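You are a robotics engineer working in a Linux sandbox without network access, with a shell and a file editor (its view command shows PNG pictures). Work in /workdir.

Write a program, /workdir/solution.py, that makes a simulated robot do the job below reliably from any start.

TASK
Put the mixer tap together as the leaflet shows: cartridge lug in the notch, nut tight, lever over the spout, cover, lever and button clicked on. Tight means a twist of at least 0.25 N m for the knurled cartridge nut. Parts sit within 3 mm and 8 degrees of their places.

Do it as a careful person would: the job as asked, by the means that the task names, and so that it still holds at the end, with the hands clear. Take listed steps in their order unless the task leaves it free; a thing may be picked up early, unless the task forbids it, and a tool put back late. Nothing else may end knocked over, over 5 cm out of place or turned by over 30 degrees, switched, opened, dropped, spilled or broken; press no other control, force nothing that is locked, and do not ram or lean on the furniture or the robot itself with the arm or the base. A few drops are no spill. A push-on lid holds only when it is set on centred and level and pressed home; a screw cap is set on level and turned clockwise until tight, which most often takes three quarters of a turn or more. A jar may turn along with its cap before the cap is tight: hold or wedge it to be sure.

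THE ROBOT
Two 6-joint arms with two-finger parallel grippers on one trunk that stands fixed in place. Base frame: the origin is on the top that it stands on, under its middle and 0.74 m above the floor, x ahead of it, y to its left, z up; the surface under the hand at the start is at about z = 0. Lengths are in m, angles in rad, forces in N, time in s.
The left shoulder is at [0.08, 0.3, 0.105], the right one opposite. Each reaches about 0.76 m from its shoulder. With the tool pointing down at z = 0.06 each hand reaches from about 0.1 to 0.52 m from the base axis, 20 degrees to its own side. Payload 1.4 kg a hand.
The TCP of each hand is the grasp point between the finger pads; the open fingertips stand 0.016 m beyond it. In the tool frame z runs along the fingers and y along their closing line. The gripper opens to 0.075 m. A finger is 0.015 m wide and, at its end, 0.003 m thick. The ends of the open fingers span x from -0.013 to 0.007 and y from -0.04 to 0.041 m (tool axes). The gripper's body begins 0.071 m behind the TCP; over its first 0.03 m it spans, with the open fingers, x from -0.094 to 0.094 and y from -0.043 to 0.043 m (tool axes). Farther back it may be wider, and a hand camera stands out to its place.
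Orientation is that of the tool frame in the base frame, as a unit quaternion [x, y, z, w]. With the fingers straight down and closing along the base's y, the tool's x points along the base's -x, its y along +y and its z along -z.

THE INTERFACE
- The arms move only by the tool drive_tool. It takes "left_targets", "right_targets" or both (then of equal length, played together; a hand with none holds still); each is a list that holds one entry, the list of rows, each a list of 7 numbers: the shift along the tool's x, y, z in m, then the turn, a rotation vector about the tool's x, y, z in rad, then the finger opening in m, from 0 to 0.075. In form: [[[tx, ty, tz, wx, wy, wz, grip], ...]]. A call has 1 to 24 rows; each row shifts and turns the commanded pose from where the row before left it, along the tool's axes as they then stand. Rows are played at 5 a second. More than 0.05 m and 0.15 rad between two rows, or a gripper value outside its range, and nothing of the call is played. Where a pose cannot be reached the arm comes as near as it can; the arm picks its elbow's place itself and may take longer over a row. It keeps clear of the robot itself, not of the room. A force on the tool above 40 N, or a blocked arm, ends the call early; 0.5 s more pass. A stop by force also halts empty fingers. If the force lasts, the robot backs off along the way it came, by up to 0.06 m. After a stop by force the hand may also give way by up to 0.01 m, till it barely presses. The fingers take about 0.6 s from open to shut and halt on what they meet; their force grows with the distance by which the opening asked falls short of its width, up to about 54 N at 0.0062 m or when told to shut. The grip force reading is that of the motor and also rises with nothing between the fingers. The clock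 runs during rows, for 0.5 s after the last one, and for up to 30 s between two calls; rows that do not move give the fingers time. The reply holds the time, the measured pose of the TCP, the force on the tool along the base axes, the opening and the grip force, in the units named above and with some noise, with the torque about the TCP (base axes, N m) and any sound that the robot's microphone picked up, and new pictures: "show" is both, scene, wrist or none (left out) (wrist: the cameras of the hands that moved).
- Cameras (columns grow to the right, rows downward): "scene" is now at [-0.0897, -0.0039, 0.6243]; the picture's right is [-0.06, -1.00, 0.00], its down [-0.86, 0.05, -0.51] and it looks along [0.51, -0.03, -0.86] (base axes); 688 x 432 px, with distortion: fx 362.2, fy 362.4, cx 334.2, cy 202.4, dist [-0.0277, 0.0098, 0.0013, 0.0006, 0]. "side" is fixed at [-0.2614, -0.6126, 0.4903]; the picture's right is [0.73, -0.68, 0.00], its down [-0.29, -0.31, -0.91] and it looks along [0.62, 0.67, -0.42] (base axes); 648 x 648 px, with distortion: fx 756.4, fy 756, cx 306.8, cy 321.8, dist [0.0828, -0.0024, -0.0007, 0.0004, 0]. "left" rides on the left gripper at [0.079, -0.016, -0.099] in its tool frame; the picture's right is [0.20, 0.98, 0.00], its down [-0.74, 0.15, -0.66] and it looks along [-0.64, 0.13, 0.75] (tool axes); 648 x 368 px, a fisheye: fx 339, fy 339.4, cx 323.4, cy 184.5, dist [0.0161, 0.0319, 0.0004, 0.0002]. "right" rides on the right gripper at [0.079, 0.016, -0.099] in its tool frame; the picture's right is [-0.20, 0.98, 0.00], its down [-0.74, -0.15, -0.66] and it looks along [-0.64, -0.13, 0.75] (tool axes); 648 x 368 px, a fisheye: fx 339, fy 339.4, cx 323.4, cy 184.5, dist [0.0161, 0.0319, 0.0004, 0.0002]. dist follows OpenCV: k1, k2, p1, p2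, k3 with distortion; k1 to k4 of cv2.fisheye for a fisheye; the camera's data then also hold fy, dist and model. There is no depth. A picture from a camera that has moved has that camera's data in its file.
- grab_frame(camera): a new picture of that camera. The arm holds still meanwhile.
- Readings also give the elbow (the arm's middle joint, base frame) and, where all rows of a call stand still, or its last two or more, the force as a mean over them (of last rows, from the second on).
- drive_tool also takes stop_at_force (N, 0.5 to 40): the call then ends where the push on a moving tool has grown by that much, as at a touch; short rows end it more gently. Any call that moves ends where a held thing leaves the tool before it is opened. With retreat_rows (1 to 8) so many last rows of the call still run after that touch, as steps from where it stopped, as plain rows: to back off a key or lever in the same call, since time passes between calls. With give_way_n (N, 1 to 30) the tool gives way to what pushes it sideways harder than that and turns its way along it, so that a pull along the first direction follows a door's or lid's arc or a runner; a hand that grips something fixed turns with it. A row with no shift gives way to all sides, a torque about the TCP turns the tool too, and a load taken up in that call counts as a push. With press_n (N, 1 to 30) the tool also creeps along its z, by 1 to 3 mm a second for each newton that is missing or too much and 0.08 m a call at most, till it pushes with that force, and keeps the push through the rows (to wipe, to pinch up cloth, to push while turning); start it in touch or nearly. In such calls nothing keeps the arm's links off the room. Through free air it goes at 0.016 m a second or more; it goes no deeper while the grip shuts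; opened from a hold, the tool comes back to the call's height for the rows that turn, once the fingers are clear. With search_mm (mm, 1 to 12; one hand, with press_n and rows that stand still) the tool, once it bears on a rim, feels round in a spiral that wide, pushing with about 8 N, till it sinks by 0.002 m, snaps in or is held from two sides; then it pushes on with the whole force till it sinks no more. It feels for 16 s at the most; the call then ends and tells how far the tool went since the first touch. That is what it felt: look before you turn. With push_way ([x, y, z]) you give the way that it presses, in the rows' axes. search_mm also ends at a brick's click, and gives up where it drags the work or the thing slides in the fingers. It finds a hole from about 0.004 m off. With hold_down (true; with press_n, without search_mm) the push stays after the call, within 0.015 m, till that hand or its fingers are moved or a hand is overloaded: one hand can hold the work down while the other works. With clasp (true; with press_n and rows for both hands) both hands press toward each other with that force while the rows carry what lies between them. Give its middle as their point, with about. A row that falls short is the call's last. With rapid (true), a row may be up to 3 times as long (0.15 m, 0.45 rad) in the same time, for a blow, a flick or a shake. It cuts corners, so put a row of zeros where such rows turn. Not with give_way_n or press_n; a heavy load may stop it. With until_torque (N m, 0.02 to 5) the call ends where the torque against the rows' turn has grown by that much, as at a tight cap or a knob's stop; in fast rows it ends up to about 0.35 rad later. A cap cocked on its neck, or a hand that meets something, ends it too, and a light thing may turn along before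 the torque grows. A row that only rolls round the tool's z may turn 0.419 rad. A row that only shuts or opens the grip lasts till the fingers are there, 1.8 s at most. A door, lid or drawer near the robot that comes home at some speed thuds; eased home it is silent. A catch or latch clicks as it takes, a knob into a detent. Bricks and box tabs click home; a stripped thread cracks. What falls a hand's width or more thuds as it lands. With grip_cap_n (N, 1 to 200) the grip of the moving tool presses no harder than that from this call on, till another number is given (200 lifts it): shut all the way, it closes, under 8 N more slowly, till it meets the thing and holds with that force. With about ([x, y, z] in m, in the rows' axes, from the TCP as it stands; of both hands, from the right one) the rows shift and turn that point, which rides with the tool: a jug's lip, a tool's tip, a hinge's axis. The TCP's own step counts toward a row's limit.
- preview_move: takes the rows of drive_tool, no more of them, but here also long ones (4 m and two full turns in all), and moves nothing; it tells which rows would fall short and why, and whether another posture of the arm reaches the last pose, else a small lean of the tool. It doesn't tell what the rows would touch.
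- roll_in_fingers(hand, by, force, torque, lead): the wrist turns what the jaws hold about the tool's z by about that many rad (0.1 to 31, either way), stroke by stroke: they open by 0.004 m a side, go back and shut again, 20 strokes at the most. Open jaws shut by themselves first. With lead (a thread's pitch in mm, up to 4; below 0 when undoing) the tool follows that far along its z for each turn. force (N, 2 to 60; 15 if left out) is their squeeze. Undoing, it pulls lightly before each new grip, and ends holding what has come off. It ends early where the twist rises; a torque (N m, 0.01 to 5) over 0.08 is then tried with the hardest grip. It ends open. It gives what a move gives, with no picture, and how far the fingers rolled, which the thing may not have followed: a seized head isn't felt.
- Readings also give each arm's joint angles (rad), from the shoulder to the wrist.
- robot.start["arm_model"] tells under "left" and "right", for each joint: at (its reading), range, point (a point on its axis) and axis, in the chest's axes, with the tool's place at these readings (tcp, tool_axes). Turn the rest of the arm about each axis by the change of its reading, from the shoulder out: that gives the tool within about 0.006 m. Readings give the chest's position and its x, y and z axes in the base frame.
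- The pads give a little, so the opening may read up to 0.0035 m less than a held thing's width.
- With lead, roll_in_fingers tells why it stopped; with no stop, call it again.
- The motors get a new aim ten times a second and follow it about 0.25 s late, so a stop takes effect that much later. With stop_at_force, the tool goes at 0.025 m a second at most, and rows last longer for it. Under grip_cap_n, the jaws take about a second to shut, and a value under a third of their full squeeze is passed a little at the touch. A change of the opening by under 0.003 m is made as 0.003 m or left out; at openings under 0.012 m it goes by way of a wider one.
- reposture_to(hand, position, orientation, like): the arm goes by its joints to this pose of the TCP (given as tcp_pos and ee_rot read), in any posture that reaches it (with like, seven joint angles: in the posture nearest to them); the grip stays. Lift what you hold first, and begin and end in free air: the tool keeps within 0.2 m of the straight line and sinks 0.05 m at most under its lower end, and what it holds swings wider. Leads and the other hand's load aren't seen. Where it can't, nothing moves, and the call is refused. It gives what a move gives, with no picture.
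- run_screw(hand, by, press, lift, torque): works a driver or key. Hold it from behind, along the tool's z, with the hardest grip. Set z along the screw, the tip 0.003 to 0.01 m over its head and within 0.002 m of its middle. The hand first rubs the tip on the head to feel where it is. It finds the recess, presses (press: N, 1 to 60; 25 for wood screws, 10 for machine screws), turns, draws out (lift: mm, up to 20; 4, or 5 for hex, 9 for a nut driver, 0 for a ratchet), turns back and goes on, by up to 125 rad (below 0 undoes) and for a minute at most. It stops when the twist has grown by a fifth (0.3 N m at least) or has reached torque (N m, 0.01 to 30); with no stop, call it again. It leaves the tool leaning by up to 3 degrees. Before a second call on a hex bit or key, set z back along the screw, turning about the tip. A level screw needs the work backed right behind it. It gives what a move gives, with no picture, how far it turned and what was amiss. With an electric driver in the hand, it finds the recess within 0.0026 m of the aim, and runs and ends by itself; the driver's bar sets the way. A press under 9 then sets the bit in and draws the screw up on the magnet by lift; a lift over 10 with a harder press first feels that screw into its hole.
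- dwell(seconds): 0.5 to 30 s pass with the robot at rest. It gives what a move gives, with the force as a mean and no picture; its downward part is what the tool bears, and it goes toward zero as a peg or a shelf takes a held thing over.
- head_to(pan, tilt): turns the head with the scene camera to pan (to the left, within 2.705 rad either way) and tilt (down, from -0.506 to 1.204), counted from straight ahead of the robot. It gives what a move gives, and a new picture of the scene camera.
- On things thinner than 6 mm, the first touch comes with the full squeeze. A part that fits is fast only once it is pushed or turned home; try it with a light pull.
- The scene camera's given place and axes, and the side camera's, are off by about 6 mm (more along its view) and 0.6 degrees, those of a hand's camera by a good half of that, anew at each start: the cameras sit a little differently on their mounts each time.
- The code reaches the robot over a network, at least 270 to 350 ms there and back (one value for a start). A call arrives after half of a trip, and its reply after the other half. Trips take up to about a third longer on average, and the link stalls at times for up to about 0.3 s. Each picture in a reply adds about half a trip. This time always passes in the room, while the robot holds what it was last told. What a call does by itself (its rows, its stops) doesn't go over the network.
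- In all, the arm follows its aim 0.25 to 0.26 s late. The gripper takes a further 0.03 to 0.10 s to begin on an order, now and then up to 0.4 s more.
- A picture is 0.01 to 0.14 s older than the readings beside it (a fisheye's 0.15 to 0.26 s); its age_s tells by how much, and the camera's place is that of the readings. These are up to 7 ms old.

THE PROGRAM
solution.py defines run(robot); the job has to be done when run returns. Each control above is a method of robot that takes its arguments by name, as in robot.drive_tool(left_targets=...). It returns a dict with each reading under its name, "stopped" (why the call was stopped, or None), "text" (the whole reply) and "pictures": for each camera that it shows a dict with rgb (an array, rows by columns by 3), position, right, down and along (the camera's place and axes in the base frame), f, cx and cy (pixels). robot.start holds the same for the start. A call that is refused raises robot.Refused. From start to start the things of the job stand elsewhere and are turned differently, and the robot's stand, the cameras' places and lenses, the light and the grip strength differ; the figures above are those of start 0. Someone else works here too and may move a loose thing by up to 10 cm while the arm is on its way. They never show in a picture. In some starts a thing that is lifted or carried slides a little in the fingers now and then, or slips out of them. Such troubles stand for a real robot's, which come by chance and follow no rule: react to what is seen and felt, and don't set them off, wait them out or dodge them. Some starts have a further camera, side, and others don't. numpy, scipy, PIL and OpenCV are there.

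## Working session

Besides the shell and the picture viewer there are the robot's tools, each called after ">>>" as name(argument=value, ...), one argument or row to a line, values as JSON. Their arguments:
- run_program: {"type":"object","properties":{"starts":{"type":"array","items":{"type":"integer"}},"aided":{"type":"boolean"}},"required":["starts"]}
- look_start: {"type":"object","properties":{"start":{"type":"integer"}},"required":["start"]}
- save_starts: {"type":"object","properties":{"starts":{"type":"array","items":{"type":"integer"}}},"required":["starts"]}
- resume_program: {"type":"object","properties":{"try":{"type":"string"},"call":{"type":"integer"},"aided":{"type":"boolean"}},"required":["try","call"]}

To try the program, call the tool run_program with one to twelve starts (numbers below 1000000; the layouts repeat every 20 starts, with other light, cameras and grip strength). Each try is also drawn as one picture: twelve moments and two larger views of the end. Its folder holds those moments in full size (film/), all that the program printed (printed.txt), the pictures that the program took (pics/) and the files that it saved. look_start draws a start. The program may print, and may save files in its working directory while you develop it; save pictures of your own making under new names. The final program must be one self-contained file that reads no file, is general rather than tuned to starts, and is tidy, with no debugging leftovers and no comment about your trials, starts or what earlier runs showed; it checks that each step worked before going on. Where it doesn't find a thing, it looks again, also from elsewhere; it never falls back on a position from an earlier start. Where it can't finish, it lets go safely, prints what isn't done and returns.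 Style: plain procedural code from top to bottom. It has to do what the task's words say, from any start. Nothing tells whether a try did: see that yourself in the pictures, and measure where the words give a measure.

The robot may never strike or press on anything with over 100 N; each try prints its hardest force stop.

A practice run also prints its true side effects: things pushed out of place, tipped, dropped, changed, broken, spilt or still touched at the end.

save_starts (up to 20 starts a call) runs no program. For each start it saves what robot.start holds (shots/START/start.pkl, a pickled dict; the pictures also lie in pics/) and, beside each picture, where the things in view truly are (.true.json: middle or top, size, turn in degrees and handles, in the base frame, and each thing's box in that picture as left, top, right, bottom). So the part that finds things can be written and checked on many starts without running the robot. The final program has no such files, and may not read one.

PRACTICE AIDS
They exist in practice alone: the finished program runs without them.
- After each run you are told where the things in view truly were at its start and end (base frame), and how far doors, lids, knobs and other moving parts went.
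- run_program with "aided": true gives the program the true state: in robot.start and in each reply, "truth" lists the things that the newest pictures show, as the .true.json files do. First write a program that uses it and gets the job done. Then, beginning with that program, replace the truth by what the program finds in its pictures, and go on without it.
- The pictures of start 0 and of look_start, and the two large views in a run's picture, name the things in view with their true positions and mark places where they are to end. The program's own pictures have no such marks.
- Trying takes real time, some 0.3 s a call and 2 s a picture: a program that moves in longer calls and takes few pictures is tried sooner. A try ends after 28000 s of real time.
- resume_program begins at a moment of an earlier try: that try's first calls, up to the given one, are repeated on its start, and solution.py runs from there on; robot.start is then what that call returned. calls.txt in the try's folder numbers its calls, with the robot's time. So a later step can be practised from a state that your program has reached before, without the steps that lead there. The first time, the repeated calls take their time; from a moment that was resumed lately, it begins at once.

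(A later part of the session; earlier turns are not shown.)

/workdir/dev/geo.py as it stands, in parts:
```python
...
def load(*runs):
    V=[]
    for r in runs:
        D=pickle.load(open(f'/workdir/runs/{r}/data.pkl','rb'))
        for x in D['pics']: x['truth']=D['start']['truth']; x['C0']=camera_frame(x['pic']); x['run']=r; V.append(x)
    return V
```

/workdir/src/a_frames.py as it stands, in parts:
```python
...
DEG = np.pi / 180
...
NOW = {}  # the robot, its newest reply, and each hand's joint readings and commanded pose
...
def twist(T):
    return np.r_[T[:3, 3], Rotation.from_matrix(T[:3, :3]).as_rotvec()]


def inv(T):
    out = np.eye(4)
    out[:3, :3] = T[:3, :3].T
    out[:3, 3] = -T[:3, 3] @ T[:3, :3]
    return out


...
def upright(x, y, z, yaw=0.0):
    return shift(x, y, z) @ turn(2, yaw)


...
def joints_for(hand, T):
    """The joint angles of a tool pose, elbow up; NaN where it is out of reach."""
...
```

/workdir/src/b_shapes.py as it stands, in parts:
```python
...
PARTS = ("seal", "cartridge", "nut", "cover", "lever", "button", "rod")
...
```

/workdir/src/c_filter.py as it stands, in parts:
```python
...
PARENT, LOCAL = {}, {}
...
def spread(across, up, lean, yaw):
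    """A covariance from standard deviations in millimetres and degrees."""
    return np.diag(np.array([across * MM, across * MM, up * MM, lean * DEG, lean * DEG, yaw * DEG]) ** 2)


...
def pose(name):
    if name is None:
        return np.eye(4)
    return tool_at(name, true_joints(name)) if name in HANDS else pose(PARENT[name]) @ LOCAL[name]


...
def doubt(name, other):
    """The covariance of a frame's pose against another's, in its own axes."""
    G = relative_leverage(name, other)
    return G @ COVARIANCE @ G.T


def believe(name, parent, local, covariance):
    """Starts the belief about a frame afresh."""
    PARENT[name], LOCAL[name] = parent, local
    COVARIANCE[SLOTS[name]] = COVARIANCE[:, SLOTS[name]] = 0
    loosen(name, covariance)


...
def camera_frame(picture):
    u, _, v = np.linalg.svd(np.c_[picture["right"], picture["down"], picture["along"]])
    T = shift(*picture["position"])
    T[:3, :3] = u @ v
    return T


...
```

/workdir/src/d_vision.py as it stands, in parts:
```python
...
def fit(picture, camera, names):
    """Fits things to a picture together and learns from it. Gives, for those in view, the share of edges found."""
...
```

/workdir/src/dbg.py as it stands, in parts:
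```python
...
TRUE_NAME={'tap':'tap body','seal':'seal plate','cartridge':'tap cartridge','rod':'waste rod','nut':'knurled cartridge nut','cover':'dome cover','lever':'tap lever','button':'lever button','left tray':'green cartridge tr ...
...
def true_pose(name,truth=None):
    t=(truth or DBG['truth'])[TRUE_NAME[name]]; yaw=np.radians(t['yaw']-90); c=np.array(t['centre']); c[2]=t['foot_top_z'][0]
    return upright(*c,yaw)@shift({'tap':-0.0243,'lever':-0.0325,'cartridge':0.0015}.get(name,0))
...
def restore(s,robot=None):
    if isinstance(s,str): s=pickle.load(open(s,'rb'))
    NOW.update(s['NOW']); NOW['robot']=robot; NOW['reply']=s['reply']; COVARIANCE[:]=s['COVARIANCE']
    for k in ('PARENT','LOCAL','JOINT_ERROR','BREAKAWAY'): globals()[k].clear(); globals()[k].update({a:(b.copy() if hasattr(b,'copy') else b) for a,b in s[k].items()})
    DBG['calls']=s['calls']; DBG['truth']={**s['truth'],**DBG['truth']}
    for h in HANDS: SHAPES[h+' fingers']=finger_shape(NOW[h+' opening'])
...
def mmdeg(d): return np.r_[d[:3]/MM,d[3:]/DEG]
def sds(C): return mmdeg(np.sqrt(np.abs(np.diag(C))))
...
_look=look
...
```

```bash
cd /workdir/src; cat f_plan.py dbg.py xlib.py x8.py; cat ../build.sh; cat ../dev/env.py
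```

```text
# ---------------------------------------------------------------- choosing grips

#               height of the fingertips on the part, its width there, the height of its foot on the tap, the rim it passes
FITTING = {"seal": (5.5, 33.6, 84, 112), "cartridge": (29, 24.4, 96, 112), "nut": (8, 50, 101, 154),
           "cover": (12, 57.2, 100, 154), "lever": (7, 42, 138, 154), "button": (3, 18.6, 163, 169),
           "rod": (82, 13.4, 40, 72)}
KEYED = ("cartridge", "lever")
TUBE = -44 * MM
PARKED = {hand: np.array([side * 0.35, -0.1, 1.1, 1.35, 0, 0]) for hand, side in zip(HANDS, (1, -1))}


def seat(name, height=None):
    """The pose on the tap of a part that is home, or of one whose foot is at this height."""
    return shift(TUBE if name == "rod" else 0, 0, FITTING[name][2] * MM if height is None else height)


def grip_frame(tips, yaw, lean):
    """The tool's pose in the axes of an upright thing that it holds, leaning, with its fingertips at this height."""
    height = tips + 0.005 * np.sin(lean) + 0.006 * np.cos(lean)
    return upright(0, 0, height, yaw) @ turn(1, -lean) @ DOWN @ shift(-0.002, 0, -0.010)


def open_for(name):
    return min(FITTING[name][1] * MM + 0.026, 0.075)


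def ease(hand, tool, rises, opening, around):
    """How comfortably an arm holds a pose and these heights above it: below 0 where it cannot."""
    joints = [joints_for(hand, shift(z=rise) @ tool) for rise in rises]
    room = min(map(joint_room, joints))
    if room < 0.07:
        return -1.0
    free = min(clearance(hand, q, opening, around, floor=-0.005) for q in joints)
    return -1.0 if free < 0.002 else min(room, 0.3) + 20 * min(free, 0.012)


def ease_on_table(hand, name, place, yaw, lean, around):
    if name == "lever" and abs(np.sin(yaw - heading(place))) > 0.6:
        return -1.0
    tool = shift(*place[:3, 3]) @ grip_frame(FITTING[name][0] * MM, yaw, lean)
    return ease(hand, tool, (0, 0.045), open_for(name), around)


def ease_on_tap(hand, name, yaw, lean, around):
    tips, width, foot, rim = np.array(FITTING[name]) * MM
    low = {"seal": rim - tips + 0.003, "rod": rim - 0.012}.get(name, foot)
    tool = shift(*(pose("tap") @ seat(name, low))[:3, 3]) @ grip_frame(tips, yaw, lean)
    return ease(hand, tool, (0, rim - low + 0.015), min(width + 0.012, 0.075), around)


def choose_grip(name, place=None):
    """The hand, lean and yaws at the part and at the tap that do best for bringing it there, with their worth."""
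    place = pose(name) if place is None else place
    yaws, best = np.arange(-150, 151, 10) * DEG, (0, None)
    for hand in HANDS:
        around = surroundings(hand, skip=(name,), alone=True)
        for lean in np.arange(10, 56, 5) * DEG:
            there = yaws + (wrap(heading(pose("tap")) - heading(place)) if name in KEYED else 0)
            put_ease = np.array([ease_on_tap(hand, name, yaw, lean, around) for yaw in there])
            for i, yaw in enumerate(yaws):
                j = i if name in KEYED else np.argmax(put_ease)
                if put_ease[j] - 0.4 * lean + 1 > best[0] and put_ease[j] > 0:
                    take_ease = ease_on_table(hand, name, place, yaw, lean, around)
                    worth = min(take_ease, put_ease[j]) + 0.1 * max(take_ease, put_ease[j]) - 0.4 * lean + 0.9
                    if take_ease > 0 and worth > best[0]:
                        best = worth, (hand, lean, yaw, there[j])
    return best


def viewing_joints(hand, spot, away, worth, around=None):
    """Joint angles at which a hand's camera sees a spot past its fingers, from this far away.

    Among the poses with room around them it takes the one of most worth(way, q), `way` pointing to the camera.
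    """
    around, options = around or surroundings(hand), []
    for bearing, height, roll, far, aside in RANDOM.uniform((-np.pi, 0.15, -1.5, 0.9, 0.05), (np.pi, 1.4, 1.5, 1.25, 0.3), (3000, 5)):
        toward = upright(*spot, bearing) @ turn(1, np.pi / 2 + height) @ turn(2, np.pi / 2 + roll)
        q = joints_for(hand, toward @ shift(z=-far * away) @ turn(0, -aside) @ inv(LOCAL[hand + " camera"]))
        if joint_room(q) > 0.1:
            options.append((worth(-toward[:3, 2], q) - far, q))
    options.sort(key=lambda option: -option[0])
    return next((q for _, q in options if clearance(hand, q, 0.075, around) > 0.03), None)


def watching_joints(hand, spot, busy):
    """A pose from which a hand's camera sees a spot across the other hand's view, clear of that arm's poses `busy`."""
    other = HANDS[hand == "left"]
    things, balls = surroundings(hand, alone=True)
    sight = (tool_at(other, busy[0]) @ LOCAL[other + " camera"])[:2, 3] - spot[:2]
    across = np.array([sight[1], -sight[0], 0]) / np.linalg.norm(sight)
    return viewing_joints(hand, spot, 0.21, lambda way, q: abs(way @ across) - 2 * abs(way[2] - 0.4),
                          (things, np.vstack([balls] + [arm_balls(other, q, 0.06) for q in busy])))


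# ================================================================ DEV ONLY
import pickle, time, os
np.set_printoptions(precision=2, suppress=True, linewidth=220)
TRUE_NAME={'tap':'tap body','seal':'seal plate','cartridge':'tap cartridge','rod':'waste rod','nut':'knurled cartridge nut','cover':'dome cover','lever':'tap lever','button':'lever button','left tray':'green cartridge tray','right tray':'green lever tray'}
DBG=dict(calls=0,truth={},log=[],pics=0,t0=time.time(),draw=True)
def true_pose(name,truth=None):
    t=(truth or DBG['truth'])[TRUE_NAME[name]]; yaw=np.radians(t['yaw']-90); c=np.array(t['centre']); c[2]=t['foot_top_z'][0]
    return upright(*c,yaw)@shift({'tap':-0.0243,'lever':-0.0325,'cartridge':0.0015}.get(name,0))
class Spy:
    def __init__(s,robot): s.r=robot; s.start=robot.start; s.Refused=robot.Refused; s.note(robot.start)
    def note(s,r):
        DBG['fresh']=[t['name'] for t in r.get('truth') or []]
        for t in r.get('truth') or []: DBG['truth'][t['name']]=t
    def __getattr__(s,n):
        def f(**k):
            r=getattr(s.r,n)(**k); DBG['calls']+=1; s.note(r)
            extra=[l for l in r['text'].split('\n') if l.strip() and not l.startswith(('left_','right_','chest','head','time_s')) and 'joints allow' not in l]
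            if extra and n!='grab_frame': print('   !',DBG['calls'],n,' | '.join(extra)[:260])
            DBG['log'].append(dict(n=n,call=DBG['calls'],k=k,r={a:b for a,b in r.items() if a!='pictures'},aim={h:NOW.get(h+' aim') for h in HANDS}))
            return r
        return f
def state(): return dict(NOW={k:v for k,v in NOW.items() if k not in('robot','reply')},COVARIANCE=COVARIANCE.copy(),PARENT=dict(PARENT),LOCAL=dict(LOCAL),JOINT_ERROR={k:v.copy() for k,v in JOINT_ERROR.items()},BREAKAWAY={k:v.copy() for k,v in BREAKAWAY.items()},calls=DBG['calls'],truth=dict(DBG['truth']),reply={k:v for k,v in NOW['reply'].items() if k!='pictures'})
def checkpoint(tag):
    pickle.dump(state(),open(f'cp_{tag}.pkl','wb')); pickle.dump(DBG['log'],open('log.pkl','wb'))
    print(f"== {tag}: call {DBG['calls']} sim {NOW['reply']['time_s']:.0f}s real {time.time()-DBG['t0']:.0f}s cpu {time.process_time():.0f}s pics {DBG['pics']}")
def restore(s,robot=None):
    if isinstance(s,str): s=pickle.load(open(s,'rb'))
    NOW.update(s['NOW']); NOW['robot']=robot; NOW['reply']=s['reply']; COVARIANCE[:]=s['COVARIANCE']
    for k in ('PARENT','LOCAL','JOINT_ERROR','BREAKAWAY'): globals()[k].clear(); globals()[k].update({a:(b.copy() if hasattr(b,'copy') else b) for a,b in s[k].items()})
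    DBG['calls']=s['calls']; DBG['truth']={**s['truth'],**DBG['truth']}
    for h in HANDS: SHAPES[h+' fingers']=finger_shape(NOW[h+' opening'])
def drawing(picture,camera,names,scale=1.5):
    im=cv2.resize(picture['rgb'][:,:,::-1],None,fx=scale,fy=scale,interpolation=cv2.INTER_CUBIC)
    for n in names:
        if n not in LOCAL: continue
        seen=relative(n,camera+' camera'); rows=visible_edges(picture,camera+' camera',n,seen)
        for u in project(picture,put(seen,rows[:,:3])): cv2.circle(im,tuple((((u+0.5)*scale-0.5)*16).astype(int).tolist()),14,(255,0,255),-1,cv2.LINE_AA,4)
    return im[::-1,::-1].copy() if camera in HANDS else im
def mmdeg(d): return np.r_[d[:3]/MM,d[3:]/DEG]
def sds(C): return mmdeg(np.sqrt(np.abs(np.diag(C))))
def err(name):
    if name not in TRUE_NAME or TRUE_NAME[name] not in DBG.get('fresh',()): return ''
    T=true_pose(name); P=pose(name)
    return f"err {((P-T)[:3,3]/MM).round(1)} yaw {wrap(heading(P)-heading(T))/DEG:.0f} tilt {tilt(P)/DEG:.1f}/{DBG['truth'][TRUE_NAME[name]]['tilt']}"
_look=look
def look(camera,*names,picture=None):
    picture=picture or photograph(camera); before=state(); out=_look(camera,*names,picture=picture); k=DBG['pics']; DBG['pics']+=1
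    os.makedirs('dbg',exist_ok=True)
    pickle.dump(dict(state=before,camera=camera,names=names,picture={a:b for a,b in picture.items() if isinstance(a,str)}),open(f'dbg/{k:03d}.pkl','wb'))
    if DBG['draw']: cv2.imwrite(f'dbg/{k:03d}.jpg',drawing(picture,camera,out))
    if DBG.get('verbose',1): print(f'  pic {k} c{DBG["calls"]} {camera}:','|'.join(f'{n[:7]} {s:.2f}{" "+err(n) if n in names and s else ""}' for n,s in out.items()))
    return out
def from_truth(robot):
    for n in TRUE_NAME:
        T=true_pose(n)
        if 'tray' in n: T=upright(*T[:2,3],0)
        believe(n,None,T,spread(1,0.2,0.1,1) if n not in PARTS else spread(1,0.3,0.2,2))
    believe('rod stand',None,LOCAL['rod'].copy(),spread(1,0.3,0.2,2))
STIFF=np.array([70,80,80,15,15,15.])
def show(tag,name,ref='tap'):
    d=mmdeg(twist(inv(seat(name))@relative(name,ref))); r=NOW['reply']; h=PARENT[name] if PARENT[name] in HANDS else 'left'
    print(f'   {tag} c{DBG["calls"]} rel {d.round(1)} sd {sds(doubt(name,ref))[:4].round(2)} F {r[h+"_wrist_force"]} w {r[h+"_gripper_width"]}')
def tru(name):
    t=DBG['truth'][TRUE_NAME[name]]; print('   TRUE',name,((inv(true_pose('tap')@seat(name,0))@true_pose(name))[:3,3]/MM).round(1),'yaw',t['yaw']-DBG['truth']['tap body']['yaw'],'tilt',t['tilt'],t['foot_top_z'],TRUE_NAME[name] in DBG['fresh'],'tap',DBG['truth']['tap body']['centre'],DBG['truth']['tap body']['yaw'])
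def near_tray(name): return min(('left tray','right tray'),key=lambda n:np.linalg.norm(relative(name,n)[:2,3]))
def fetch(name,hand,lean,yaw,force=200):
    other=HANDS[hand=='left']
    tool=lambda rise:shift(*pose(name)[:3,3])@shift(z=rise)@grip_frame(FITTING[name][0]*MM,yaw,lean)
    if clearance(hand,joints_for(hand,tool(0.045)),0.075,surroundings(hand,skip=(name,)),floor=-1)<0.03: travel(other,PARKED[other])
    travel(hand,joints_for(hand,tool(0.045)),open_for(name)); tray=near_tray(name)
    look(hand,name)
    glide(hand,tool(0.002)); look(hand,name)
    ok=settle(hand,tool(0),within=1.0*MM,rounds=4)
    print('   grasp',ok,mmdeg(twist(inv(tool(0))@pose(hand))))
    set_grip(hand,0,grip_cap_n=force); print('   width',NOW[hand+' opening'],NOW['reply'][hand+'_grasp_force'])
    rehang(name,hand); T=LOCAL[name]; mid=put(T,np.array([0,0,FITTING[name][0]*MM+0.005]))
    LOCAL[name]=shift(0,-mid[1],0)@T; loosen(name,spread(0.7,0.4,1.2,1.5))
    glide(hand,shift(z=0.045)@pose(hand),step=0.012); T=LOCAL[name]
    look(hand,name); print('   in hand moved',mmdeg(twist(inv(T)@LOCAL[name])),'sd',sds(doubt(name,hand)))
def goal_for(name,height,yaw=None):
    T=pose('tap')@seat(name,height)
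    return T if name in KEYED else T@turn(2,wrap((heading(pose(name)) if yaw is None else yaw)-heading(T)))
def bring(name,hand,yaw,lean,watch=True):
    other=HANDS[hand=='left']; rim=FITTING[name][3]*MM
    held=lambda:inv(LOCAL[name]); spin=yaw-heading(relative(hand,name)@inv(grip_frame(0,0,lean)))
    qs=[joints_for(hand,goal_for(name,z,spin)@held()) for z in (rim+0.02,rim-0.015)]
    q=watching_joints(other,(pose('tap')@seat(name,rim))[:3,3],qs)
    travel(other,PARKED[other] if q is None else q,0.075)
    look(other)
    travel(hand,qs[0]); look(hand,name); show('own',name); look(other,name); show('other',name)
    glide(hand,goal_for(name,rim+0.004)@held()); settle(hand,goal_for(name,rim+0.003),LOCAL[name],1.0*MM,3); show('near',name)
    look(hand,name); show('own',name); look(other,name); show('other',name)
    settle(hand,goal_for(name,rim+0.002),LOCAL[name]); show('settled',name)
def lower(name,hand,z0,z1,step=0.0025):
    for z in np.arange(z0-step,z1-1e-6,-step):
        settle(hand,goal_for(name,z),LOCAL[name],0.7*MM,2); show(f'z {z/MM:.1f}',name)
def release(name,hand,rise=0.04):
    w=FITTING[name][1]*MM; play(hand,[rest(hand)]*2,min(w+0.014,0.075)); rehang(name,'tap')
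    glide(hand,shift(z=rise)@pose(hand),step=0.012)
def start(robot):
    robot=Spy(robot); begin(robot); from_truth(robot); P=robot.start['pictures']
    look('scene',picture=P['scene'])
    for h in HANDS: fit(P[h],h+' camera',[h+' fingers'])
    return robot
def resume(robot,path):
    robot=Spy(robot); restore(path,robot); return robot
def bear(hand,name,goals,force,hold=2):
    """aims so that the held part follows goals (true poses) while pushing down with force(s)"""
    path=np.array([true_joints(hand)]+[joints_for(hand,g@inv(LOCAL[name])) for g in goals]); aims=[]
    lead=DRAG*np.clip(np.diff(path,axis=0)/(0.15*DEG),-1,1); lead[0]=0
    for q,l,g,f in zip(path[1:],lead,goals,np.broadcast_to(force,len(goals))):
        F=np.array([0,0,-f]); aims.append(q-joint_error(hand)-SAG+l+jacobian(hand,q).T@np.r_[F,np.cross(g[:3,3],F)]/STIFF)
    return play(hand,aims+[aims[-1]-lead[-1]]*hold)
def survey(hand,n=3):
    seen=[]; other=HANDS[hand=='left']
    for k in range(n):
        spot=LOCAL[hand+' tray'][:3,3]*(1-0.25*k)+0.25*k*LOCAL['tap'][:3,3]
        q=viewing_joints(hand,spot,0.28,lambda way,q:way[2]+min([np.linalg.norm(q-s) for s in seen]+[1.5])-0.15*np.linalg.norm(q-true_joints(hand)))
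        seen.append(q); travel(hand,q,0.075,0.035); a=pose(hand); look(hand,hand+' fingers'); print('     moved',mmdeg(twist(inv(a)@pose(hand))),'q',q)
    print(hand,'zero',JOINT_ERROR[hand+' zero']/DEG,'sd',np.sqrt(np.diag(COVARIANCE)[SLOTS[hand+' zero']])/DEG)
def axis_torque(hand):
    r=NOW['reply']; f=np.array(r[hand+'_wrist_force']); return (np.array(r[hand+'_ft_torque'])+np.cross(pose(hand)[:3,3]-pose('tap')[:3,3],f))[2]
def resume_at(robot,run,tag,call):
    robot=resume(robot,f'/workdir/runs/{run}/cp_{tag}.pkl'); l=[l for l in pickle.load(open(f'/workdir/runs/{run}/log.pkl','rb')) if l['call']<=call and l['n']!='grab_frame'][-1]
    for h in HANDS:
        NOW[h+' aim']=l['aim'][h]; NOW.pop(h+' joints')
        if h+'_targets' in l['k']: NOW[h+' grip']=l['k'][h+'_targets'][0][-1][6]
    take_reply(l['r']); DBG['calls']=call; return robot
def run(robot):
    start(robot); DBG['verbose']=0
    for hand in HANDS:
        travel(HANDS[hand=='left'],PARKED[HANDS[hand=='left']]); seen=[]
        for k in range(22):
            spot=(LOCAL[hand+' tray'][:3,3],LOCAL['tap'][:3,3]+[0,0,0.07])[k%2 if k>1 else 0]
            if k<10: q=viewing_joints(hand,spot,0.26,lambda way,q:0.5*way[2]+min([np.linalg.norm(q-s) for s in seen]+[1.5]))
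            else:
                around=surroundings(hand)
                for t in range(300):
                    q=joints_for(hand,shift(*spot)@grip_frame(RANDOM.uniform(0.045,0.1) if k%2==0 else RANDOM.uniform(0.06,0.11),RANDOM.uniform(-2.2,2.2),RANDOM.uniform(10,45)*DEG))
                    if joint_room(q)>0.1 and clearance(hand,q,0.075,around)>0.025: break
                else: continue
            seen.append(q)
            try: travel(hand,q,0.075,0.035)
            except Trouble as e: print(e); continue
            loosen(hand,np.eye(6)*(1.0*DEG)**2); a=pose(hand); out=look(hand,hand+' fingers'); print(k,mmdeg(twist(inv(a)@pose(hand))).round(1),' '.join(f'{s:.2f}' for s in out.values()))
    checkpoint('end')
#!/bin/bash
# build.sh exp.py -> solution.py with the dev layer
cd /workdir/src; cat [a-z]_*.py dbg.py "$@" > /workdir/solution.py
import glob,sys
sys.path.insert(0,'/workdir/dev')
exec(''.join(open(f).read() for f in sorted(glob.glob('/workdir/src/[a-z]_*.py')))+open('/workdir/src/dbg.py').read())
from sheet import tile
class Fake:
    Refused=Exception
    def __init__(s,n):
        import json
        s.start=pickle.load(open(f'/workdir/shots/{n}/start.pkl','rb'))
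        s.start['truth']=[t for c in('left','right','side','scene') for t in json.load(open(f'/workdir/shots/{n}/pics/000_{c}.true.json'))['things']]
def fresh(n):
    NOW.clear(); COVARIANCE[:]=0; PARENT.clear(); LOCAL.clear(); DBG['truth']={}
    for k in JOINT_ERROR: JOINT_ERROR[k][:]=0
    r=Spy(Fake(n)); begin(r); return r
```

```bash
cd /workdir; cat > dev/t.py <<'EOF'
from env import *
L=pickle.load(open('/workdir/runs/016_start8/log.pkl','rb'))
print(len(L)); l=[x for x in L if x['n']=='grab_frame'][3]
print(l['r'].keys()); print(l['r']['text'][:1500]); print(l['r']['truth'][:2])
d=pickle.load(open('/workdir/runs/016_start8/dbg/025.pkl','rb'))
print(d.keys(), {k:v for k,v in d['picture'].items() if k!='rgb'})
EOF
cd dev; python3 t.py; cat ../runs/016_start8/printed.txt | head -70; cat kerr2.py | head -60
```

```text
101
dict_keys(['stopped', 'text', 'taken', 'truth'])
taken
[{'name': 'tap body', 'centre': [0.249, 0.041, 0.056], 'size': [0.16, 0.179, 0.112], 'yaw': -98.0, 'tilt': 0, 'foot_top_z': [0.0, 0.112]}, {'name': 'seal plate', 'centre': [0.185, 0.235, 0.011], 'size': [0.034, 0.034, 0.012], 'yaw': -90.0, 'tilt': 0, 'foot_top_z': [0.005, 0.017]}]
dict_keys(['state', 'camera', 'names', 'picture']) {'position': array([ 0.27, -0.13,  0.23]), 'right': array([ 0.99, -0.12, -0.02]), 'down': array([-0.09, -0.85,  0.51]), 'along': array([-0.07, -0.51, -0.86]), 'f': 339.0, 'cx': 323.4, 'cy': 184.5, 'fy': 339.4, 'dist': array([0.02, 0.03, 0.  , 0.  ]), 'model': 'fisheye', 'age_s': 0.19}
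  pic 0 c0 scene: tap 0.76|left tr 0.85|right t 0.84|seal 0.82|cartrid 0.77|nut 0.84|cover 0.82|lever 0.82|button 0.81|rod 0.78
0 [ 1.1 -2.8 -0.4  0.4  1.1  1.1] 0.83 0.82 0.06 0.79 0.58
1 [ 1.  -1.5  0.4 -0.5  0.1 -0.3] 0.80 0.76 0.02 0.82 0.67
2 [-0.7  1.7 -0.4  0.2  0.3  0.3] 0.70 0.84 0.71 0.09 0.77 0.67
3 [-1.7  0.8  1.4 -0.2 -0.9  0.1] 0.71 0.84 0.06 0.82 0.82
4 [-1.   1.1 -1.7  0.4 -0.9  0.5] 0.72 0.81 0.82 0.77 0.06 0.83 0.73 0.75 0.77 0.83
5 [ 1.7  1.4  0.7 -0.7  0.2  0.2] 0.74 0.82 0.85 0.01 0.76 0.79 0.69 0.76 0.77 0.77
6 [ 1.7 -0.3 -0.5 -0.4 -0.   0.4] 0.73 0.79 0.79 0.11 0.82 0.78
7 [ 0.6 -2.3 -0.5  0.1  0.2  1. ] 0.69 0.82 0.84 0.76 0.79 0.61 0.75 0.70
8 [-0.7  0.2 -0.8 -0.2  0.1 -0. ] 0.61 0.84 0.79 0.03 0.83 0.79
9 [-0.7 -0.3  2.3  1.   0.   0.2] 0.70 0.79 0.83 0.81 0.05 0.75 0.78 0.47 0.73 0.60 0.77
10 [ 0.3 -0.  -1.4 -0.4 -0.4  0.1] 0.69 0.83 0.83 0.81 0.03 0.83 0.71 0.62 0.75 0.80
11 [ 3.  -0.  -0.8 -0.3  0.8  0.2] 0.72 0.84 0.75 0.80 0.58 0.73 0.80
12 [-1.1 -1.  -0.5  0.4 -0.7  0.1] 0.66 0.80 0.02 0.81 0.80 0.83
13 [ 3.8  0.5 -0.4 -0.4  0.9  0.1] 0.70 0.81 0.70 0.78 0.61 0.74 0.83
14 [-0.7  0.3 -0.2  0.  -0.8  0.1] 0.63 0.82 0.83 0.08 0.81 0.00 0.75
15 [ 1.   0.5  1.3 -0.5 -0.2  0.2] 0.70 0.84 0.83 0.12 0.82 0.77 0.73 0.83
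16 [ 0.2 -0.3 -1.  -0.1 -0.5  0.1] 0.67 0.83 0.67 0.03 0.83 0.74 0.72 0.78 0.83
17 [ 2.8 -0.3  0.9 -0.3  0.4  0.6] 0.69 0.84 0.79 0.77 0.73 0.78 0.76 0.78
18 [ 0.6  2.1 -2.  -0.3  0.1  0.2] 0.65 0.83 0.75 0.81 0.02 0.82 0.64 0.78
19 [ 2.1 -0.3  0.9 -0.4 -0.2  0.3] 0.71 0.83 0.82 0.80 0.14 0.80 0.78 0.83
20 [ 0.5  0.4 -1.2 -0.1 -0.5 -0.2] 0.66 0.83 0.70 0.03 0.83 0.76 0.75 0.81 0.82
21 [ 2.7  0.  -0.5 -0.3  0.7 -0. ] 0.75 0.83 0.77 0.74 0.72 0.81
0 [-11.4   2.3  -2.3   4.2   0.1   4.7] 0.68 0.74 0.77 0.64 0.60
1 [-4.8 -7.8  0.6  0.1 -3.2  0.1] 0.71 0.72 0.77 0.74 0.74 0.59 0.74
2 [-2.7  0.6 -6.4 -1.3 -0.1  0.3] 0.83 0.77 0.73 0.56 0.70
3 [10.2  5.8 12.2  0.4 -1.3  0.2] 0.67 0.80 0.84 0.80 0.71 0.78 0.82
4 [  5.6   0.6 -10.3   2.1   0.3  -1. ] 0.64 0.83 0.79 0.78 0.66 0.73 0.74 0.74 0.66 0.81
5 [-10.8  19.8   4.5   0.7   0.3   0.1] 0.67 0.80 0.03 0.83 0.71
6 [ 3.8  8.8 -6.8  0.1 -0.6  0.3] 0.55 0.78 0.76 0.68 0.71 0.78 0.81
7 [-1.3 -8.1 -7.   0.4  1.1 -1.6] 0.66 0.85 0.81 0.75 0.09 0.82 0.74 0.73 0.74
8 [ -1.2   8.9 -19.3  -0.3   2.6  -2.4] 0.67 0.70 0.73 0.69 0.76 0.77 0.76 0.74 0.80
9 [ 8.9  5.5 -5.2 -1.   0.4 -0.9] 0.60 0.77 0.82 0.80
10 [ 1.   1.9 -0.6 -1.4  1.1  1.3] 0.83 0.78 0.75 0.74 0.80
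11 [ 8.5 10.   6.7  0.5 -0.2  0.4] 0.71 0.79 0.75 0.12 0.80 0.79 0.61 0.81
12 [ 2.7  0.3 -6.6 -1.4  0.2  0.7] 0.84 0.78 0.78 0.73 0.76
13 [ 1.4  7.   9.7  0.3 -0.2  0.5] 0.68 0.78 0.78 0.14 0.80 0.69 0.78
14 [ 2.   1.  -6.9 -0.9 -0.2  0.5] 0.84 0.72 0.60 0.80 0.68 0.80
15 [ 1.2  6.5  8.4  0.3 -0.2  0.4] 0.70 0.78 0.77 0.15 0.81 0.71 0.81
16 [-0.5 -2.2 -3.3  1.8 -0.8 -0.3] 0.63 0.81 0.78 0.76 0.74 0.69 0.73 0.81
17 [ 3.6  8.4  8.7  0.2 -0.   0.4] 0.69 0.82 0.79 0.12 0.78 0.78 0.82
18 [ 1.5  1.1 -7.1 -0.6 -0.1  0.3] 0.84 0.74 0.61 0.78 0.64 0.80
19 [-0.1 -2.5  3.1  1.1 -0.4 -0.5] 0.74 0.78 0.82 0.13 0.82 0.83
20 [ 4.8 -1.  -4.5 -0.1  0.8  0.9] 0.82 0.74 0.80 0.64 0.80
21 [-1.4  2.6  5.8  0.7 -0.4 -0.5] 0.72 0.78 0.82 0.09 0.82 0.83
== end: call 101 sim 276s real 302s cpu 23s pics 45
exec(open('/workdir/dev/geo.py').read()); S_=None
exec(open('/workdir/dev/lib1.py').read())
V=load('005_start0')+load('004_start0')[:9]; B=pickle.load(open('ba.pkl','rb'))
logs={r:pickle.load(open(f'/workdir/runs/{r}/data.pkl','rb'))['log'] for r in ('005_start0','004_start0')}
def tw(D): return np.r_[D[:3,3],cv2.Rodrigues(D[:3,:3])[0].ravel()]
for h in ('left','right'):
    rows=[]
    for v,(C,H,sc) in zip(V,B):
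        if v['h']!=h or sc<1.2: continue
        q=qread(v['r'],h); l=[l for l in logs[v['run']] if l['r']['time_s']==v['r']['time_s']][0]; lag=q-ik(h,*l['cmd'][:2])
        T0=frame(*pose(v['r'],h)); M=inv(T0)@v['C0']; T=C@inv(M)
        w=cv2.Rodrigues(T[:3,:3]@T0[:3,:3].T)[0].ravel()
        rows.append((q[5],np.degrees(q).round(0),np.sign(lag).astype(int),((T-T0)[:3,3]*1000).round(1),np.degrees(w).round(1),np.degrees(T0[:3,:3].T@w).round(1)))
    print(h,M[:3,3])
    for r in sorted(rows,key=lambda r:r[0]): print(*r[1:])
```

```bash
cd /workdir/dev; cat > cams.py <<'EOF'
from env import *
import sys
def solve_cam(pic,hand,truth,C0,start):
    # free camera fit with things at true poses
    names=[n for n in TRUE_NAME if TRUE_NAME[n] in truth]
    for n in names:
        T=true_pose(n,truth)
        if 'tray' in n: T=upright(*T[:2,3],0)
        believe(n,None,T,spread(0.3,0.05,0.02,0.3) if n not in PARTS else spread(0.4,0.2,0.1,1))
    cam=hand+' camera'
    M=LOCAL[cam]
    believe(cam,None,C0,spread(6,6,1.2,1.2))
    out=fit(pic,cam,names)
    return pose(cam),out,doubt(cam,None)
res={}
for s in (5,8,27,36):
    L=pickle.load(open(f'/workdir/runs/016_start{s}/log.pkl','rb')); G=[l for l in L if l['n']=='grab_frame']; rows=[]
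    last={}
    for k in range(1,len(G)+1):
        d=pickle.load(open(f'/workdir/runs/016_start{s}/dbg/{k:03d}.pkl','rb')); restore(d['state']); hand=d['camera']; pic=d['picture']
        truth=dict(d['state']['truth'])
        for n,t in truth.items():
            if n in last and np.abs(np.array(t['centre'])-last[n]).max()>0.002: print(s,k,'MOVED',n,last[n],t['centre'])
            last[n]=t['centre']
        _look(hand,hand+' fingers',picture=pic); C0=pose(hand+' camera'); M=LOCAL[hand+' camera']
        q=NOW[hand+' joints'].copy(); aim=joints_for(hand,NOW[hand+' aim']); reply=NOW['reply']
        C,out,D=solve_cam(pic,hand,truth,C0,s)
        rows.append(dict(k=k,hand=hand,q=q,aim=aim,C=C,D=D,out=out,M=M,read=camera_frame(pic),reply=reply))
        print(s,k,hand,(q/DEG).round(0),'cam-read',mmdeg(np.r_[C[:3,3]-camera_frame(pic)[:3,3],twist(C@inv(camera_frame(pic)))[3:]]).round(1),'sd',sds(D).round(1),f'{min(out.values(),default=0):.2f}',len(out))
    res[s]=rows
pickle.dump(res,open('cams.pkl','wb'))
EOF
python3 cams.py > cams.txt; grep -E "^(8|27) " cams.txt | cut -c1-170
```

```text
Traceback (most recent call last):
  File "/workdir/dev/cams.py", line 25, in <module>
    _look(hand,hand+' fingers',picture=pic); C0=pose(hand+' camera'); M=LOCAL[hand+' camera']
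    ^^^^^
NameError: name '_look' is not defined. Did you mean: 'look'?
```

```bash
cd /workdir/dev; sed -i 's/^from env import \*/exec(open("\/workdir\/dev\/env.py").read())/' cams.py; python3 cams.py > cams.txt; grep -E "^(8|27) " cams.txt | cut -c1-170
```

```text
8 1 left [ 22.   9. 108.  81. -17.  57.] cam-read [ 0.8 -3.1 10.7 -1.7 -1.  -0.9] sd [1.2 1.1 0.4 0.3 0.2 0.2] 0.76 4
8 2 MOVED fluted sleeve [0.47, 0.579, -0.177] [0.382, 0.579, -0.177]
8 2 left [-42.  -7. 123.  74.  25. -50.] cam-read [-2.1  3.3  7.   0.   0.3 -0.6] sd [1.2 1.1 0.4 0.3 0.2 0.2] 0.67 4
8 3 left [ 13. -39. 143.  56. -20. 110.] cam-read [-3.  -4.6  9.6 -0.7 -1.  -1.2] sd [1.1 1.2 0.3 0.3 0.2 0.1] 0.69 5
8 4 left [-46.   5.  87.  81.  -2. 110.] cam-read [-3.8 -5.9  5.5  0.1  0.5 -1.1] sd [0.9 0.7 0.4 0.1 0.1 0.1] 0.71 3
8 5 MOVED fluted sleeve [0.382, 0.579, -0.177] [0.47, 0.579, -0.177]
8 5 left [ 25.   2. 116.  79. -27. -37.] cam-read [-6.6  5.7  4.1 -1.  -1.1 -0.7] sd [0.3 0.5 0.4 0.1 0.1 0.1] 0.72 9
8 6 left [-44.  12.  79.  81.  -7.  20.] cam-read [-6.7  4.9  5.3  0.5  0.5 -1.3] sd [0.6 0.7 0.4 0.1 0.1 0. ] 0.69 8
8 7 left [-44. -33. 140.  63.  26.  68.] cam-read [-10.8  -5.4   2.7   0.4   1.2  -1.1] sd [0.7 0.5 0.3 0.1 0.2 0.1] 0.72 5
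8 8 left [-54. -57. 157.  24.   2. -98.] cam-read [ 3.1  7.1  3.9  1.4 -1.  -1. ] sd [0.5 0.7 0.4 0.1 0.1 0.1] 0.61 7
8 9 MOVED fluted sleeve [0.47, 0.579, -0.177] [0.382, 0.579, -0.177]
8 9 left [  -1.  -28.  125.   74.   -7. -110.] cam-read [ 0.4  5.3  5.4  0.1 -0.4 -1.1] sd [1.  0.7 0.4 0.1 0.2 0.1] 0.61 5
8 10 left [ -68.    7.   90.   81.   21. -110.] cam-read [ 3.8 -3.9  4.7  1.5  0.2 -1. ] sd [0.5 0.7 0.2 0.1 0.1 0. ] 0.46 9
8 11 left [ -1. -16. 123.  69. -21. -81.] cam-read [-1.2  8.6  3.  -0.2 -0.2 -1. ] sd [0.7 0.4 0.4 0.1 0.1 0.1] 0.61 8
8 12 left [-43.  -9. 108.  47. -23. -30.] cam-read [-1.4 11.8  0.5  1.3 -0.3 -1.2] sd [0.7 0.5 0.5 0.1 0.1 0.1] 0.59 6
8 13 left [ -9. -17. 122.  60.  -5. -18.] cam-read [-7.8  5.   4.  -0.4  0.4 -1.5] sd [0.6 0.7 0.5 0.1 0.1 0.1] 0.66 4
8 14 left [-45. -10. 113.  41. -16. -21.] cam-read [-3.1 11.7  0.5  1.4 -0.2 -1.3] sd [0.7 0.4 0.5 0.1 0.1 0.1] 0.61 6
8 15 left [ 13. -35. 137.  51. -36. -50.] cam-read [-5.7  6.5 -2.5 -0.1 -0.5 -1.3] sd [0.7 0.7 0.6 0.2 0.1 0.1] 0.64 4
8 16 left [-55.   9.  82.  75.  19.  56.] cam-read [-10.1   0.5   2.    1.    1.1  -1.2] sd [0.6 0.7 0.4 0.1 0.1 0.1] 0.70 6
8 17 left [ -6. -20. 124.  60. -10. -34.] cam-read [-6.9  6.6  3.5 -0.1  0.2 -1.4] sd [0.6 0.6 0.5 0.1 0.1 0.1] 0.67 7
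8 18 left [-55.  -7. 104.  49.  11.  16.] cam-read [-8.7  8.1 -0.3  1.6  0.4 -1.6] sd [0.6 0.5 0.4 0.1 0.1 0.1] 0.70 7
8 19 left [  -6.  -11.  117.   79.  -16. -109.] cam-read [ 5.2  7.   5.1 -0.2 -0.4 -1.1] sd [0.7 0.4 0.3 0.1 0.1 0.1] 0.64 7
8 20 left [-57.   6.  88.  72.  24.  63.] cam-read [-11.5  -0.6   0.7   1.1   1.   -1.3] sd [0.6 0.5 0.4 0.1 0.1 0.1] 0.72 7
8 21 left [ -6. -20. 126.  58. -10. -34.] cam-read [-7.2  6.8  3.6 -0.1  0.3 -1.2] sd [0.6 0.6 0.5 0.1 0.1 0.1] 0.66 7
8 22 left [-47.   0.  94.  61. -16. -32.] cam-read [-1.  11.6  3.1  1.2 -0.1 -1.2] sd [0.7 0.5 0.5 0.1 0.1 0.1] 0.74 5
8 23 right [ 46.   5. 114.  78. -24.  79.] cam-read [-24.    3.4  -1.3   2.4  -6.   -2.6] sd [0.9 1.  0.3 0.3 0.2 0.2] 0.70 5
8 24 right [  4.   9. 101.  83.  13. -14.] cam-read [ -8.6   9.3 -10.1  -1.7  -4.9  -2.5] sd [0.8 0.9 0.4 0.2 0.2 0.1] 0.73 6
8 25 right [ 11. -14. 122.  70.  10. -96.] cam-read [-2.7  0.7  3.6  0.1 -4.4 -2.9] sd [0.9 0.9 0.3 0.2 0.2 0.2] 0.56 4
8 26 right [ 57.  21.  70.  83.  -1. -77.] cam-read [-11.9  18.6  -5.3   2.4  -3.5  -3. ] sd [0.7 0.8 0.3 0.1 0.1 0.1] 0.67 6
8 27 right [-13. -13. 120.  78.  31. 108.] cam-read [-11.1  -4.5   4.8  -1.8  -3.3  -2. ] sd [0.5 0.3 0.4 0.1 0.1 0.1] 0.56 10
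8 28 right [ 80.  25.  78.  81. -30.   8.] cam-read [-26.5  11.9 -17.3   4.7  -2.6  -2.2] sd [0.9 0.7 0.5 0.1 0.1 0.2] 0.68 3
8 29 right [ 64.  -9. 123.  78. -31. -37.] cam-read [-16.1  16.4 -16.7   4.5  -4.8  -1.8] sd [0.5 0.5 0.4 0.1 0.1 0.1] 0.55 6
8 30 right [ 46. -33. 157.  -2.   6. 116.] cam-read [-18.2  -2.3   6.    3.5  -1.5  -1.5] sd [0.5 0.5 0.3 0.1 0.1 0.1] 0.67 8
8 31 right [ -57.    5.  138.   79.   48. -107.] cam-read [-14.1  -7.1  -1.5  -2.7  -0.8  -0.3] sd [0.3 0.5 0.7 0.1 0.1 0.1] 0.59 9
8 32 right [ 58. -43. 162.  -2.   5. -90.] cam-read [-17.7   3.9  11.5   3.7  -1.1  -1.8] sd [0.8 1.1 0.6 0.2 0.1 0.1] 0.65 3
8 33 right [ 17.  -5. 119.  67.  -8. -78.] cam-read [-1.   6.3  0.1  0.7 -5.5 -2.6] sd [0.7 0.6 0.4 0.2 0.2 0.2] 0.74 4
8 34 right [ 60.  21.  75.  70. -19. -43.] cam-read [-15.   21.2  -7.1   3.5  -3.3  -2.8] sd [0.6 0.5 0.4 0.1 0.1 0.1] 0.61 6
8 35 right [ 32. -16. 119.  67. -26. -61.] cam-read [-4.1 12.6 -0.4  2.9 -5.7 -2. ] sd [1.4 1.  0.6 0.2 0.3 0.2] 0.72 4
8 36 right [ 56.  25.  63.  76.  -7. -20.] cam-read [-17.1  19.   -8.    3.   -3.1  -2.8] sd [0.6 0.5 0.4 0.1 0.1 0.1] 0.68 6
8 37 right [ 38. -21. 132.  55. -32. -56.] cam-read [-4.4 13.9 -1.4  3.2 -5.7 -1.7] sd [0.9 0.6 0.4 0.2 0.2 0.1] 0.61 5
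8 38 right [ 56.  19.  71.  69. -10. -21.] cam-read [-16.9  19.3  -6.2   3.3  -2.9  -2.8] sd [0.6 0.5 0.4 0.1 0.1 0.1] 0.69 6
8 39 right [ 15.  -9. 122.  65.  23.  83.] cam-read [-12.1   2.9   2.4  -0.1  -3.8  -2.4] sd [0.5 0.3 0.3 0.  0.1 0.1] 0.58 8
8 40 right [ 57.  27.  59.  82. -10. -31.] cam-read [-17.   20.3  -8.8   3.   -3.4  -2.7] sd [0.6 0.6 0.4 0.1 0.1 0.1] 0.68 6
8 41 right [ 39. -20. 134.  52. -34. -58.] cam-read [-4.4 14.3 -1.3  3.3 -5.7 -1.6] sd [0.8 0.5 0.4 0.2 0.2 0.1] 0.61 5
8 42 right [47.  7. 95. 46. 25. 35.] cam-read [-17.    9.6   0.5   1.7  -2.   -2.5] sd [0.7 0.4 0.5 0.1 0.1 0.1] 0.74 5
8 43 right [ 43.  -8. 121.  73. -40. -87.] cam-read [-2.  14.2 -1.1  3.3 -6.1 -1.7] sd [1.2 0.7 0.5 0.2 0.3 0.1] 0.64 4
8 44 right [54.  9. 91. 50. -0.  5.] cam-read [-17.8  16.3  -3.7   2.9  -2.4  -2.5] sd [0.6 0.5 0.5 0.1 0.1 0.1] 0.73 5
27 1 left [-16.  25.  80.  79. -18.  44.] cam-read [12.  -2.1 -2.9  1.9  3.6  2.6] sd [0.9 1.  0.4 0.2 0.2 0.1] 0.57 4
27 2 left [ -47.    0.  119.   47.   27. -112.] cam-read [ 10.3   5.9 -10.9   2.4   2.4   1.9] sd [0.6 0.7 0.4 0.2 0.1 0.1] 0.71 5
27 3 left [-41.  20.  85.  78.  11. -42.] cam-read [ 5.6 -0.4 -0.   3.1  2.3  2.1] sd [1.1 0.8 0.3 0.2 0.2 0.2] 0.67 5
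27 4 MOVED tap body [0.408, -0.129, 0.056] [0.373, -0.057, 0.056]
27 4 left [-61.  39.  37.  76.  15. 111.] cam-read [ 14.5   6.8 -18.4   3.3   2.2   1.7] sd [1.  0.8 0.5 0.1 0.1 0.1] 0.70 4
27 5 left [-24.  -6. 115.  52.  -6. 111.] cam-read [ 10.4   4.  -13.1   1.1   3.7   1.7] sd [1.1 1.1 0.4 0.3 0.2 0.2] 0.74 4
27 6 left [-72.  16. 109.  -2.  39. 109.] cam-read [ 19.4   1.6 -20.8   3.2   2.1   1.1] sd [1.1 1.3 0.6 0.3 0.2 0.2] 0.72 2
27 7 left [ -1. -10. 139.  30. -49.  35.] cam-read [12.7 -5.2  1.6 -0.3  5.1  1.7] sd [0.7 0.7 0.4 0.2 0.1 0.1] 0.67 5
27 8 left [ -53.   34.   52.   65.    6. -110.] cam-read [  9.    7.  -16.7   3.1   3.    1.9] sd [0.6 0.7 0.3 0.1 0.1 0.1] 0.68 8
27 9 left [-50. -26. 142.  25.  18. -41.] cam-read [ 6.4  4.9 -5.6  2.2  3.1  1.2] sd [0.5 0.4 0.4 0.1 0.1 0.1] 0.63 9
27 10 left [-65.  12.  96.  24.  23.  30.] cam-read [ 11.    8.4 -12.6   3.3   2.    1.2] sd [0.7 0.6 0.5 0.1 0.1 0.1] 0.45 7
27 11 left [-24.  -1. 115.  34. -26. -40.] cam-read [-0.1  1.6 -4.4  1.4  4.6  1.6] sd [0.5 0.4 0.4 0.1 0.1 0.1] 0.60 8
27 12 left [-50.  36.  53.  43. -14. -16.] cam-read [  4.2   8.4 -10.    3.3   3.6   1.7] sd [1.7 1.3 1.1 0.2 0.3 0.1] 0.62 5
27 13 left [-29.  13.  95.  59. -18. -65.] cam-read [-0.1  3.6 -3.6  2.1  4.   2. ] sd [0.4 0.3 0.3 0.  0.1 0.1] 0.61 10
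27 14 left [-51.  43.  35.  55. -10. -12.] cam-read [  3.6   9.4 -10.    3.3   3.4   1.7] sd [2.3 1.8 1.4 0.3 0.3 0.2] 0.73 4
27 15 left [-29.  -9. 123.  23. -10. -12.] cam-read [ 2.8  1.6 -5.   1.4  4.3  1.4] sd [0.5 0.4 0.4 0.1 0.1 0.1] 0.56 9
27 16 left [-55.  40.  46.  49.   8.   9.] cam-read [  8.    8.  -11.3   2.9   2.9   1.5] sd [2.2 1.9 1.7 0.3 0.4 0.2] 0.76 3
27 17 left [-38.  18.  85.  76.  26.  94.] cam-read [ 8.6  6.8 -8.7  2.   2.3  2. ] sd [1.3 0.9 0.6 0.3 0.3 0.2] 0.77 3
27 18 left [-55.  38.  47.  49.   6.   6.] cam-read [  7.1   7.6 -10.8   3.    3.    1.6] sd [2.3 2.  1.7 0.3 0.4 0.2] 0.76 3
27 19 left [-20.   3. 112.  41. -35. -58.] cam-read [-1.3  2.2 -4.3  1.4  5.   1.6] sd [0.4 0.3 0.4 0.  0.1 0.1] 0.61 9
27 20 left [-55.  37.  44.  49.   9.   8.] cam-read [ 6.2  9.  -9.6  3.   3.   1.4] sd [4.8 3.3 4.8 0.5 0.7 0.5] 0.75 2
27 21 left [-32.  16.  91.  62. -11. -59.] cam-read [ 0.9  3.6 -3.2  2.3  3.6  2.1] sd [0.5 0.3 0.3 0.  0.1 0.1] 0.70 9
27 22 left [-54.  38.  46.  48.   1.  -0.] cam-read [  5.6   8.8 -10.2   3.1   3.1   1.6] sd [2.4 2.2 1.7 0.3 0.4 0.2] 0.74 3
27 23 right [-29.   3. 108.  64.  17. -65.] cam-read [-22.5  -0.1  -4.   -4.6  -6.    3.3] sd [1.  0.9 0.4 0.2 0.2 0.2] 0.72 5
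27 24 right [  1.  22.  89.  83. -11.  51.] cam-read [-10.1   0.6  -6.7  -1.1  -6.2   3.3] sd [0.6 0.7 0.3 0.2 0.1 0.1] 0.63 7
27 25 right [ 16. -23. 137.  48. -31.  75.] cam-read [-15.8   6.9   4.8  -1.4  -6.    1.9] sd [1.3 1.2 0.5 0.3 0.3 0.2] 0.67 5
27 26 right [  30.    0.  104.   58.  -15. -107.] cam-read [-17.4  12.1   8.5   0.6  -6.7   2.6] sd [0.7 0.6 0.4 0.1 0.1 0.1] 0.72 5
27 27 right [-43.  -7. 125.  55.  38.  75.] cam-read [ -9.  -16.1   0.6  -7.   -5.1   2.5] sd [0.4 0.5 0.5 0.1 0.1 0.1] 0.61 9
27 28 right [ 63.  20. 103.  75. -56.   8.] cam-read [ 13.6 -31.9  -6.5  -1.4  -2.7  -3.5] sd [6.  6.  6.  1.2 1.2 1.2] 0.10 3
27 29 right [  3. -18. 125.  46.  -8.  -6.] cam-read [-7.5 -0.6 -2.4 -2.2 -6.3  2.2] sd [0.7 0.6 0.4 0.1 0.1 0.1] 0.70 6
27 30 right [ -6. -29. 151.  10.  40. -62.] cam-read [-19.8   3.5  -5.2  -3.8  -8.5   0.8] sd [1.  0.9 0.6 0.2 0.2 0.1] 0.67 4
27 31 right [-43.  13. 107.  71.  39.   2.] cam-read [-21.9  -4.8 -19.2  -6.7  -5.9   3.2] sd [1.1 1.1 0.6 0.3 0.2 0.2] 0.71 4
27 32 right [27. 20. 71. 86.  1. -7.] cam-read [-10.2   7.  -10.8   0.9  -6.7   2.9] sd [0.5 0.6 0.3 0.1 0.1 0. ] 0.75 9
27 33 right [-14.  16.  94.  78. -12. -96.] cam-read [-15.4   2.5   3.3  -2.1  -6.4   3.9] sd [0.9 0.7 0.4 0.2 0.2 0.2] 0.73 4
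27 34 right [ 27.  23.  69.  83. -20. -65.] cam-read [-11.9   9.4  -2.    0.7  -6.    2.7] sd [0.9 0.8 0.8 0.1 0.2 0.1] 0.71 5
27 35 right [-12.  11.  93.  73. -15. -64.] cam-read [-14.3  -0.1  -2.8  -2.9  -6.    2.9] sd [1.4 1.  0.6 0.3 0.3 0.2] 0.74 4
27 36 right [18. 25. 62. 87. 23. 61.] cam-read [-1.2  7.4  0.4 -0.3 -8.1  2.7] sd [0.8 0.6 0.5 0.1 0.1 0.1] 0.73 5
27 37 right [-16.  -6. 117.  44.  12.  14.] cam-read [-8.1 -7.5 -4.3 -4.7 -6.4  2.2] sd [1.  0.9 0.6 0.2 0.2 0.1] 0.58 5
27 38 right [22. 22. 73. 73.  2. -2.] cam-read [-7.8  5.5 -7.5 -0.1 -7.   2.6] sd [0.6 0.5 0.4 0.1 0.1 0.1] 0.74 6
27 39 right [ -1.   9. 104.  64. -34. -76.] cam-read [-11.3   3.2   2.1  -1.3  -5.5   3.1] sd [0.9 0.6 0.5 0.2 0.2 0.1] 0.65 5
27 40 right [16. 11. 81. 65. 19. 26.] cam-read [-3.4  4.9 -0.4 -1.2 -8.1  2. ] sd [0.8 0.7 0.9 0.1 0.1 0.1] 0.79 4
27 41 right [-10.   8.  98.  66. -12. -47.] cam-read [-13.3  -1.   -4.8  -2.8  -5.9   3.1] sd [1.2 0.9 0.6 0.3 0.3 0.2] 0.75 3
27 42 right [ 22.  28.  64.  87. -11. -63.] cam-read [-13.6   7.3  -4.9   0.5  -6.4   3. ] sd [0.6 0.7 0.6 0.1 0.1 0.1] 0.74 5
27 43 right [-21.  -1. 113.  49.  24.  38.] cam-read [-6.3 -9.1 -1.2 -5.1 -6.2  2.3] sd [0.6 0.5 0.5 0.1 0.1 0.1] 0.59 6
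27 44 right [21. 23. 68. 79. 15. 35.] cam-read [-4.2  6.8 -3.8 -0.2 -7.7  2.7] sd [0.7 0.6 0.6 0.1 0.1 0.1] 0.74 5
```

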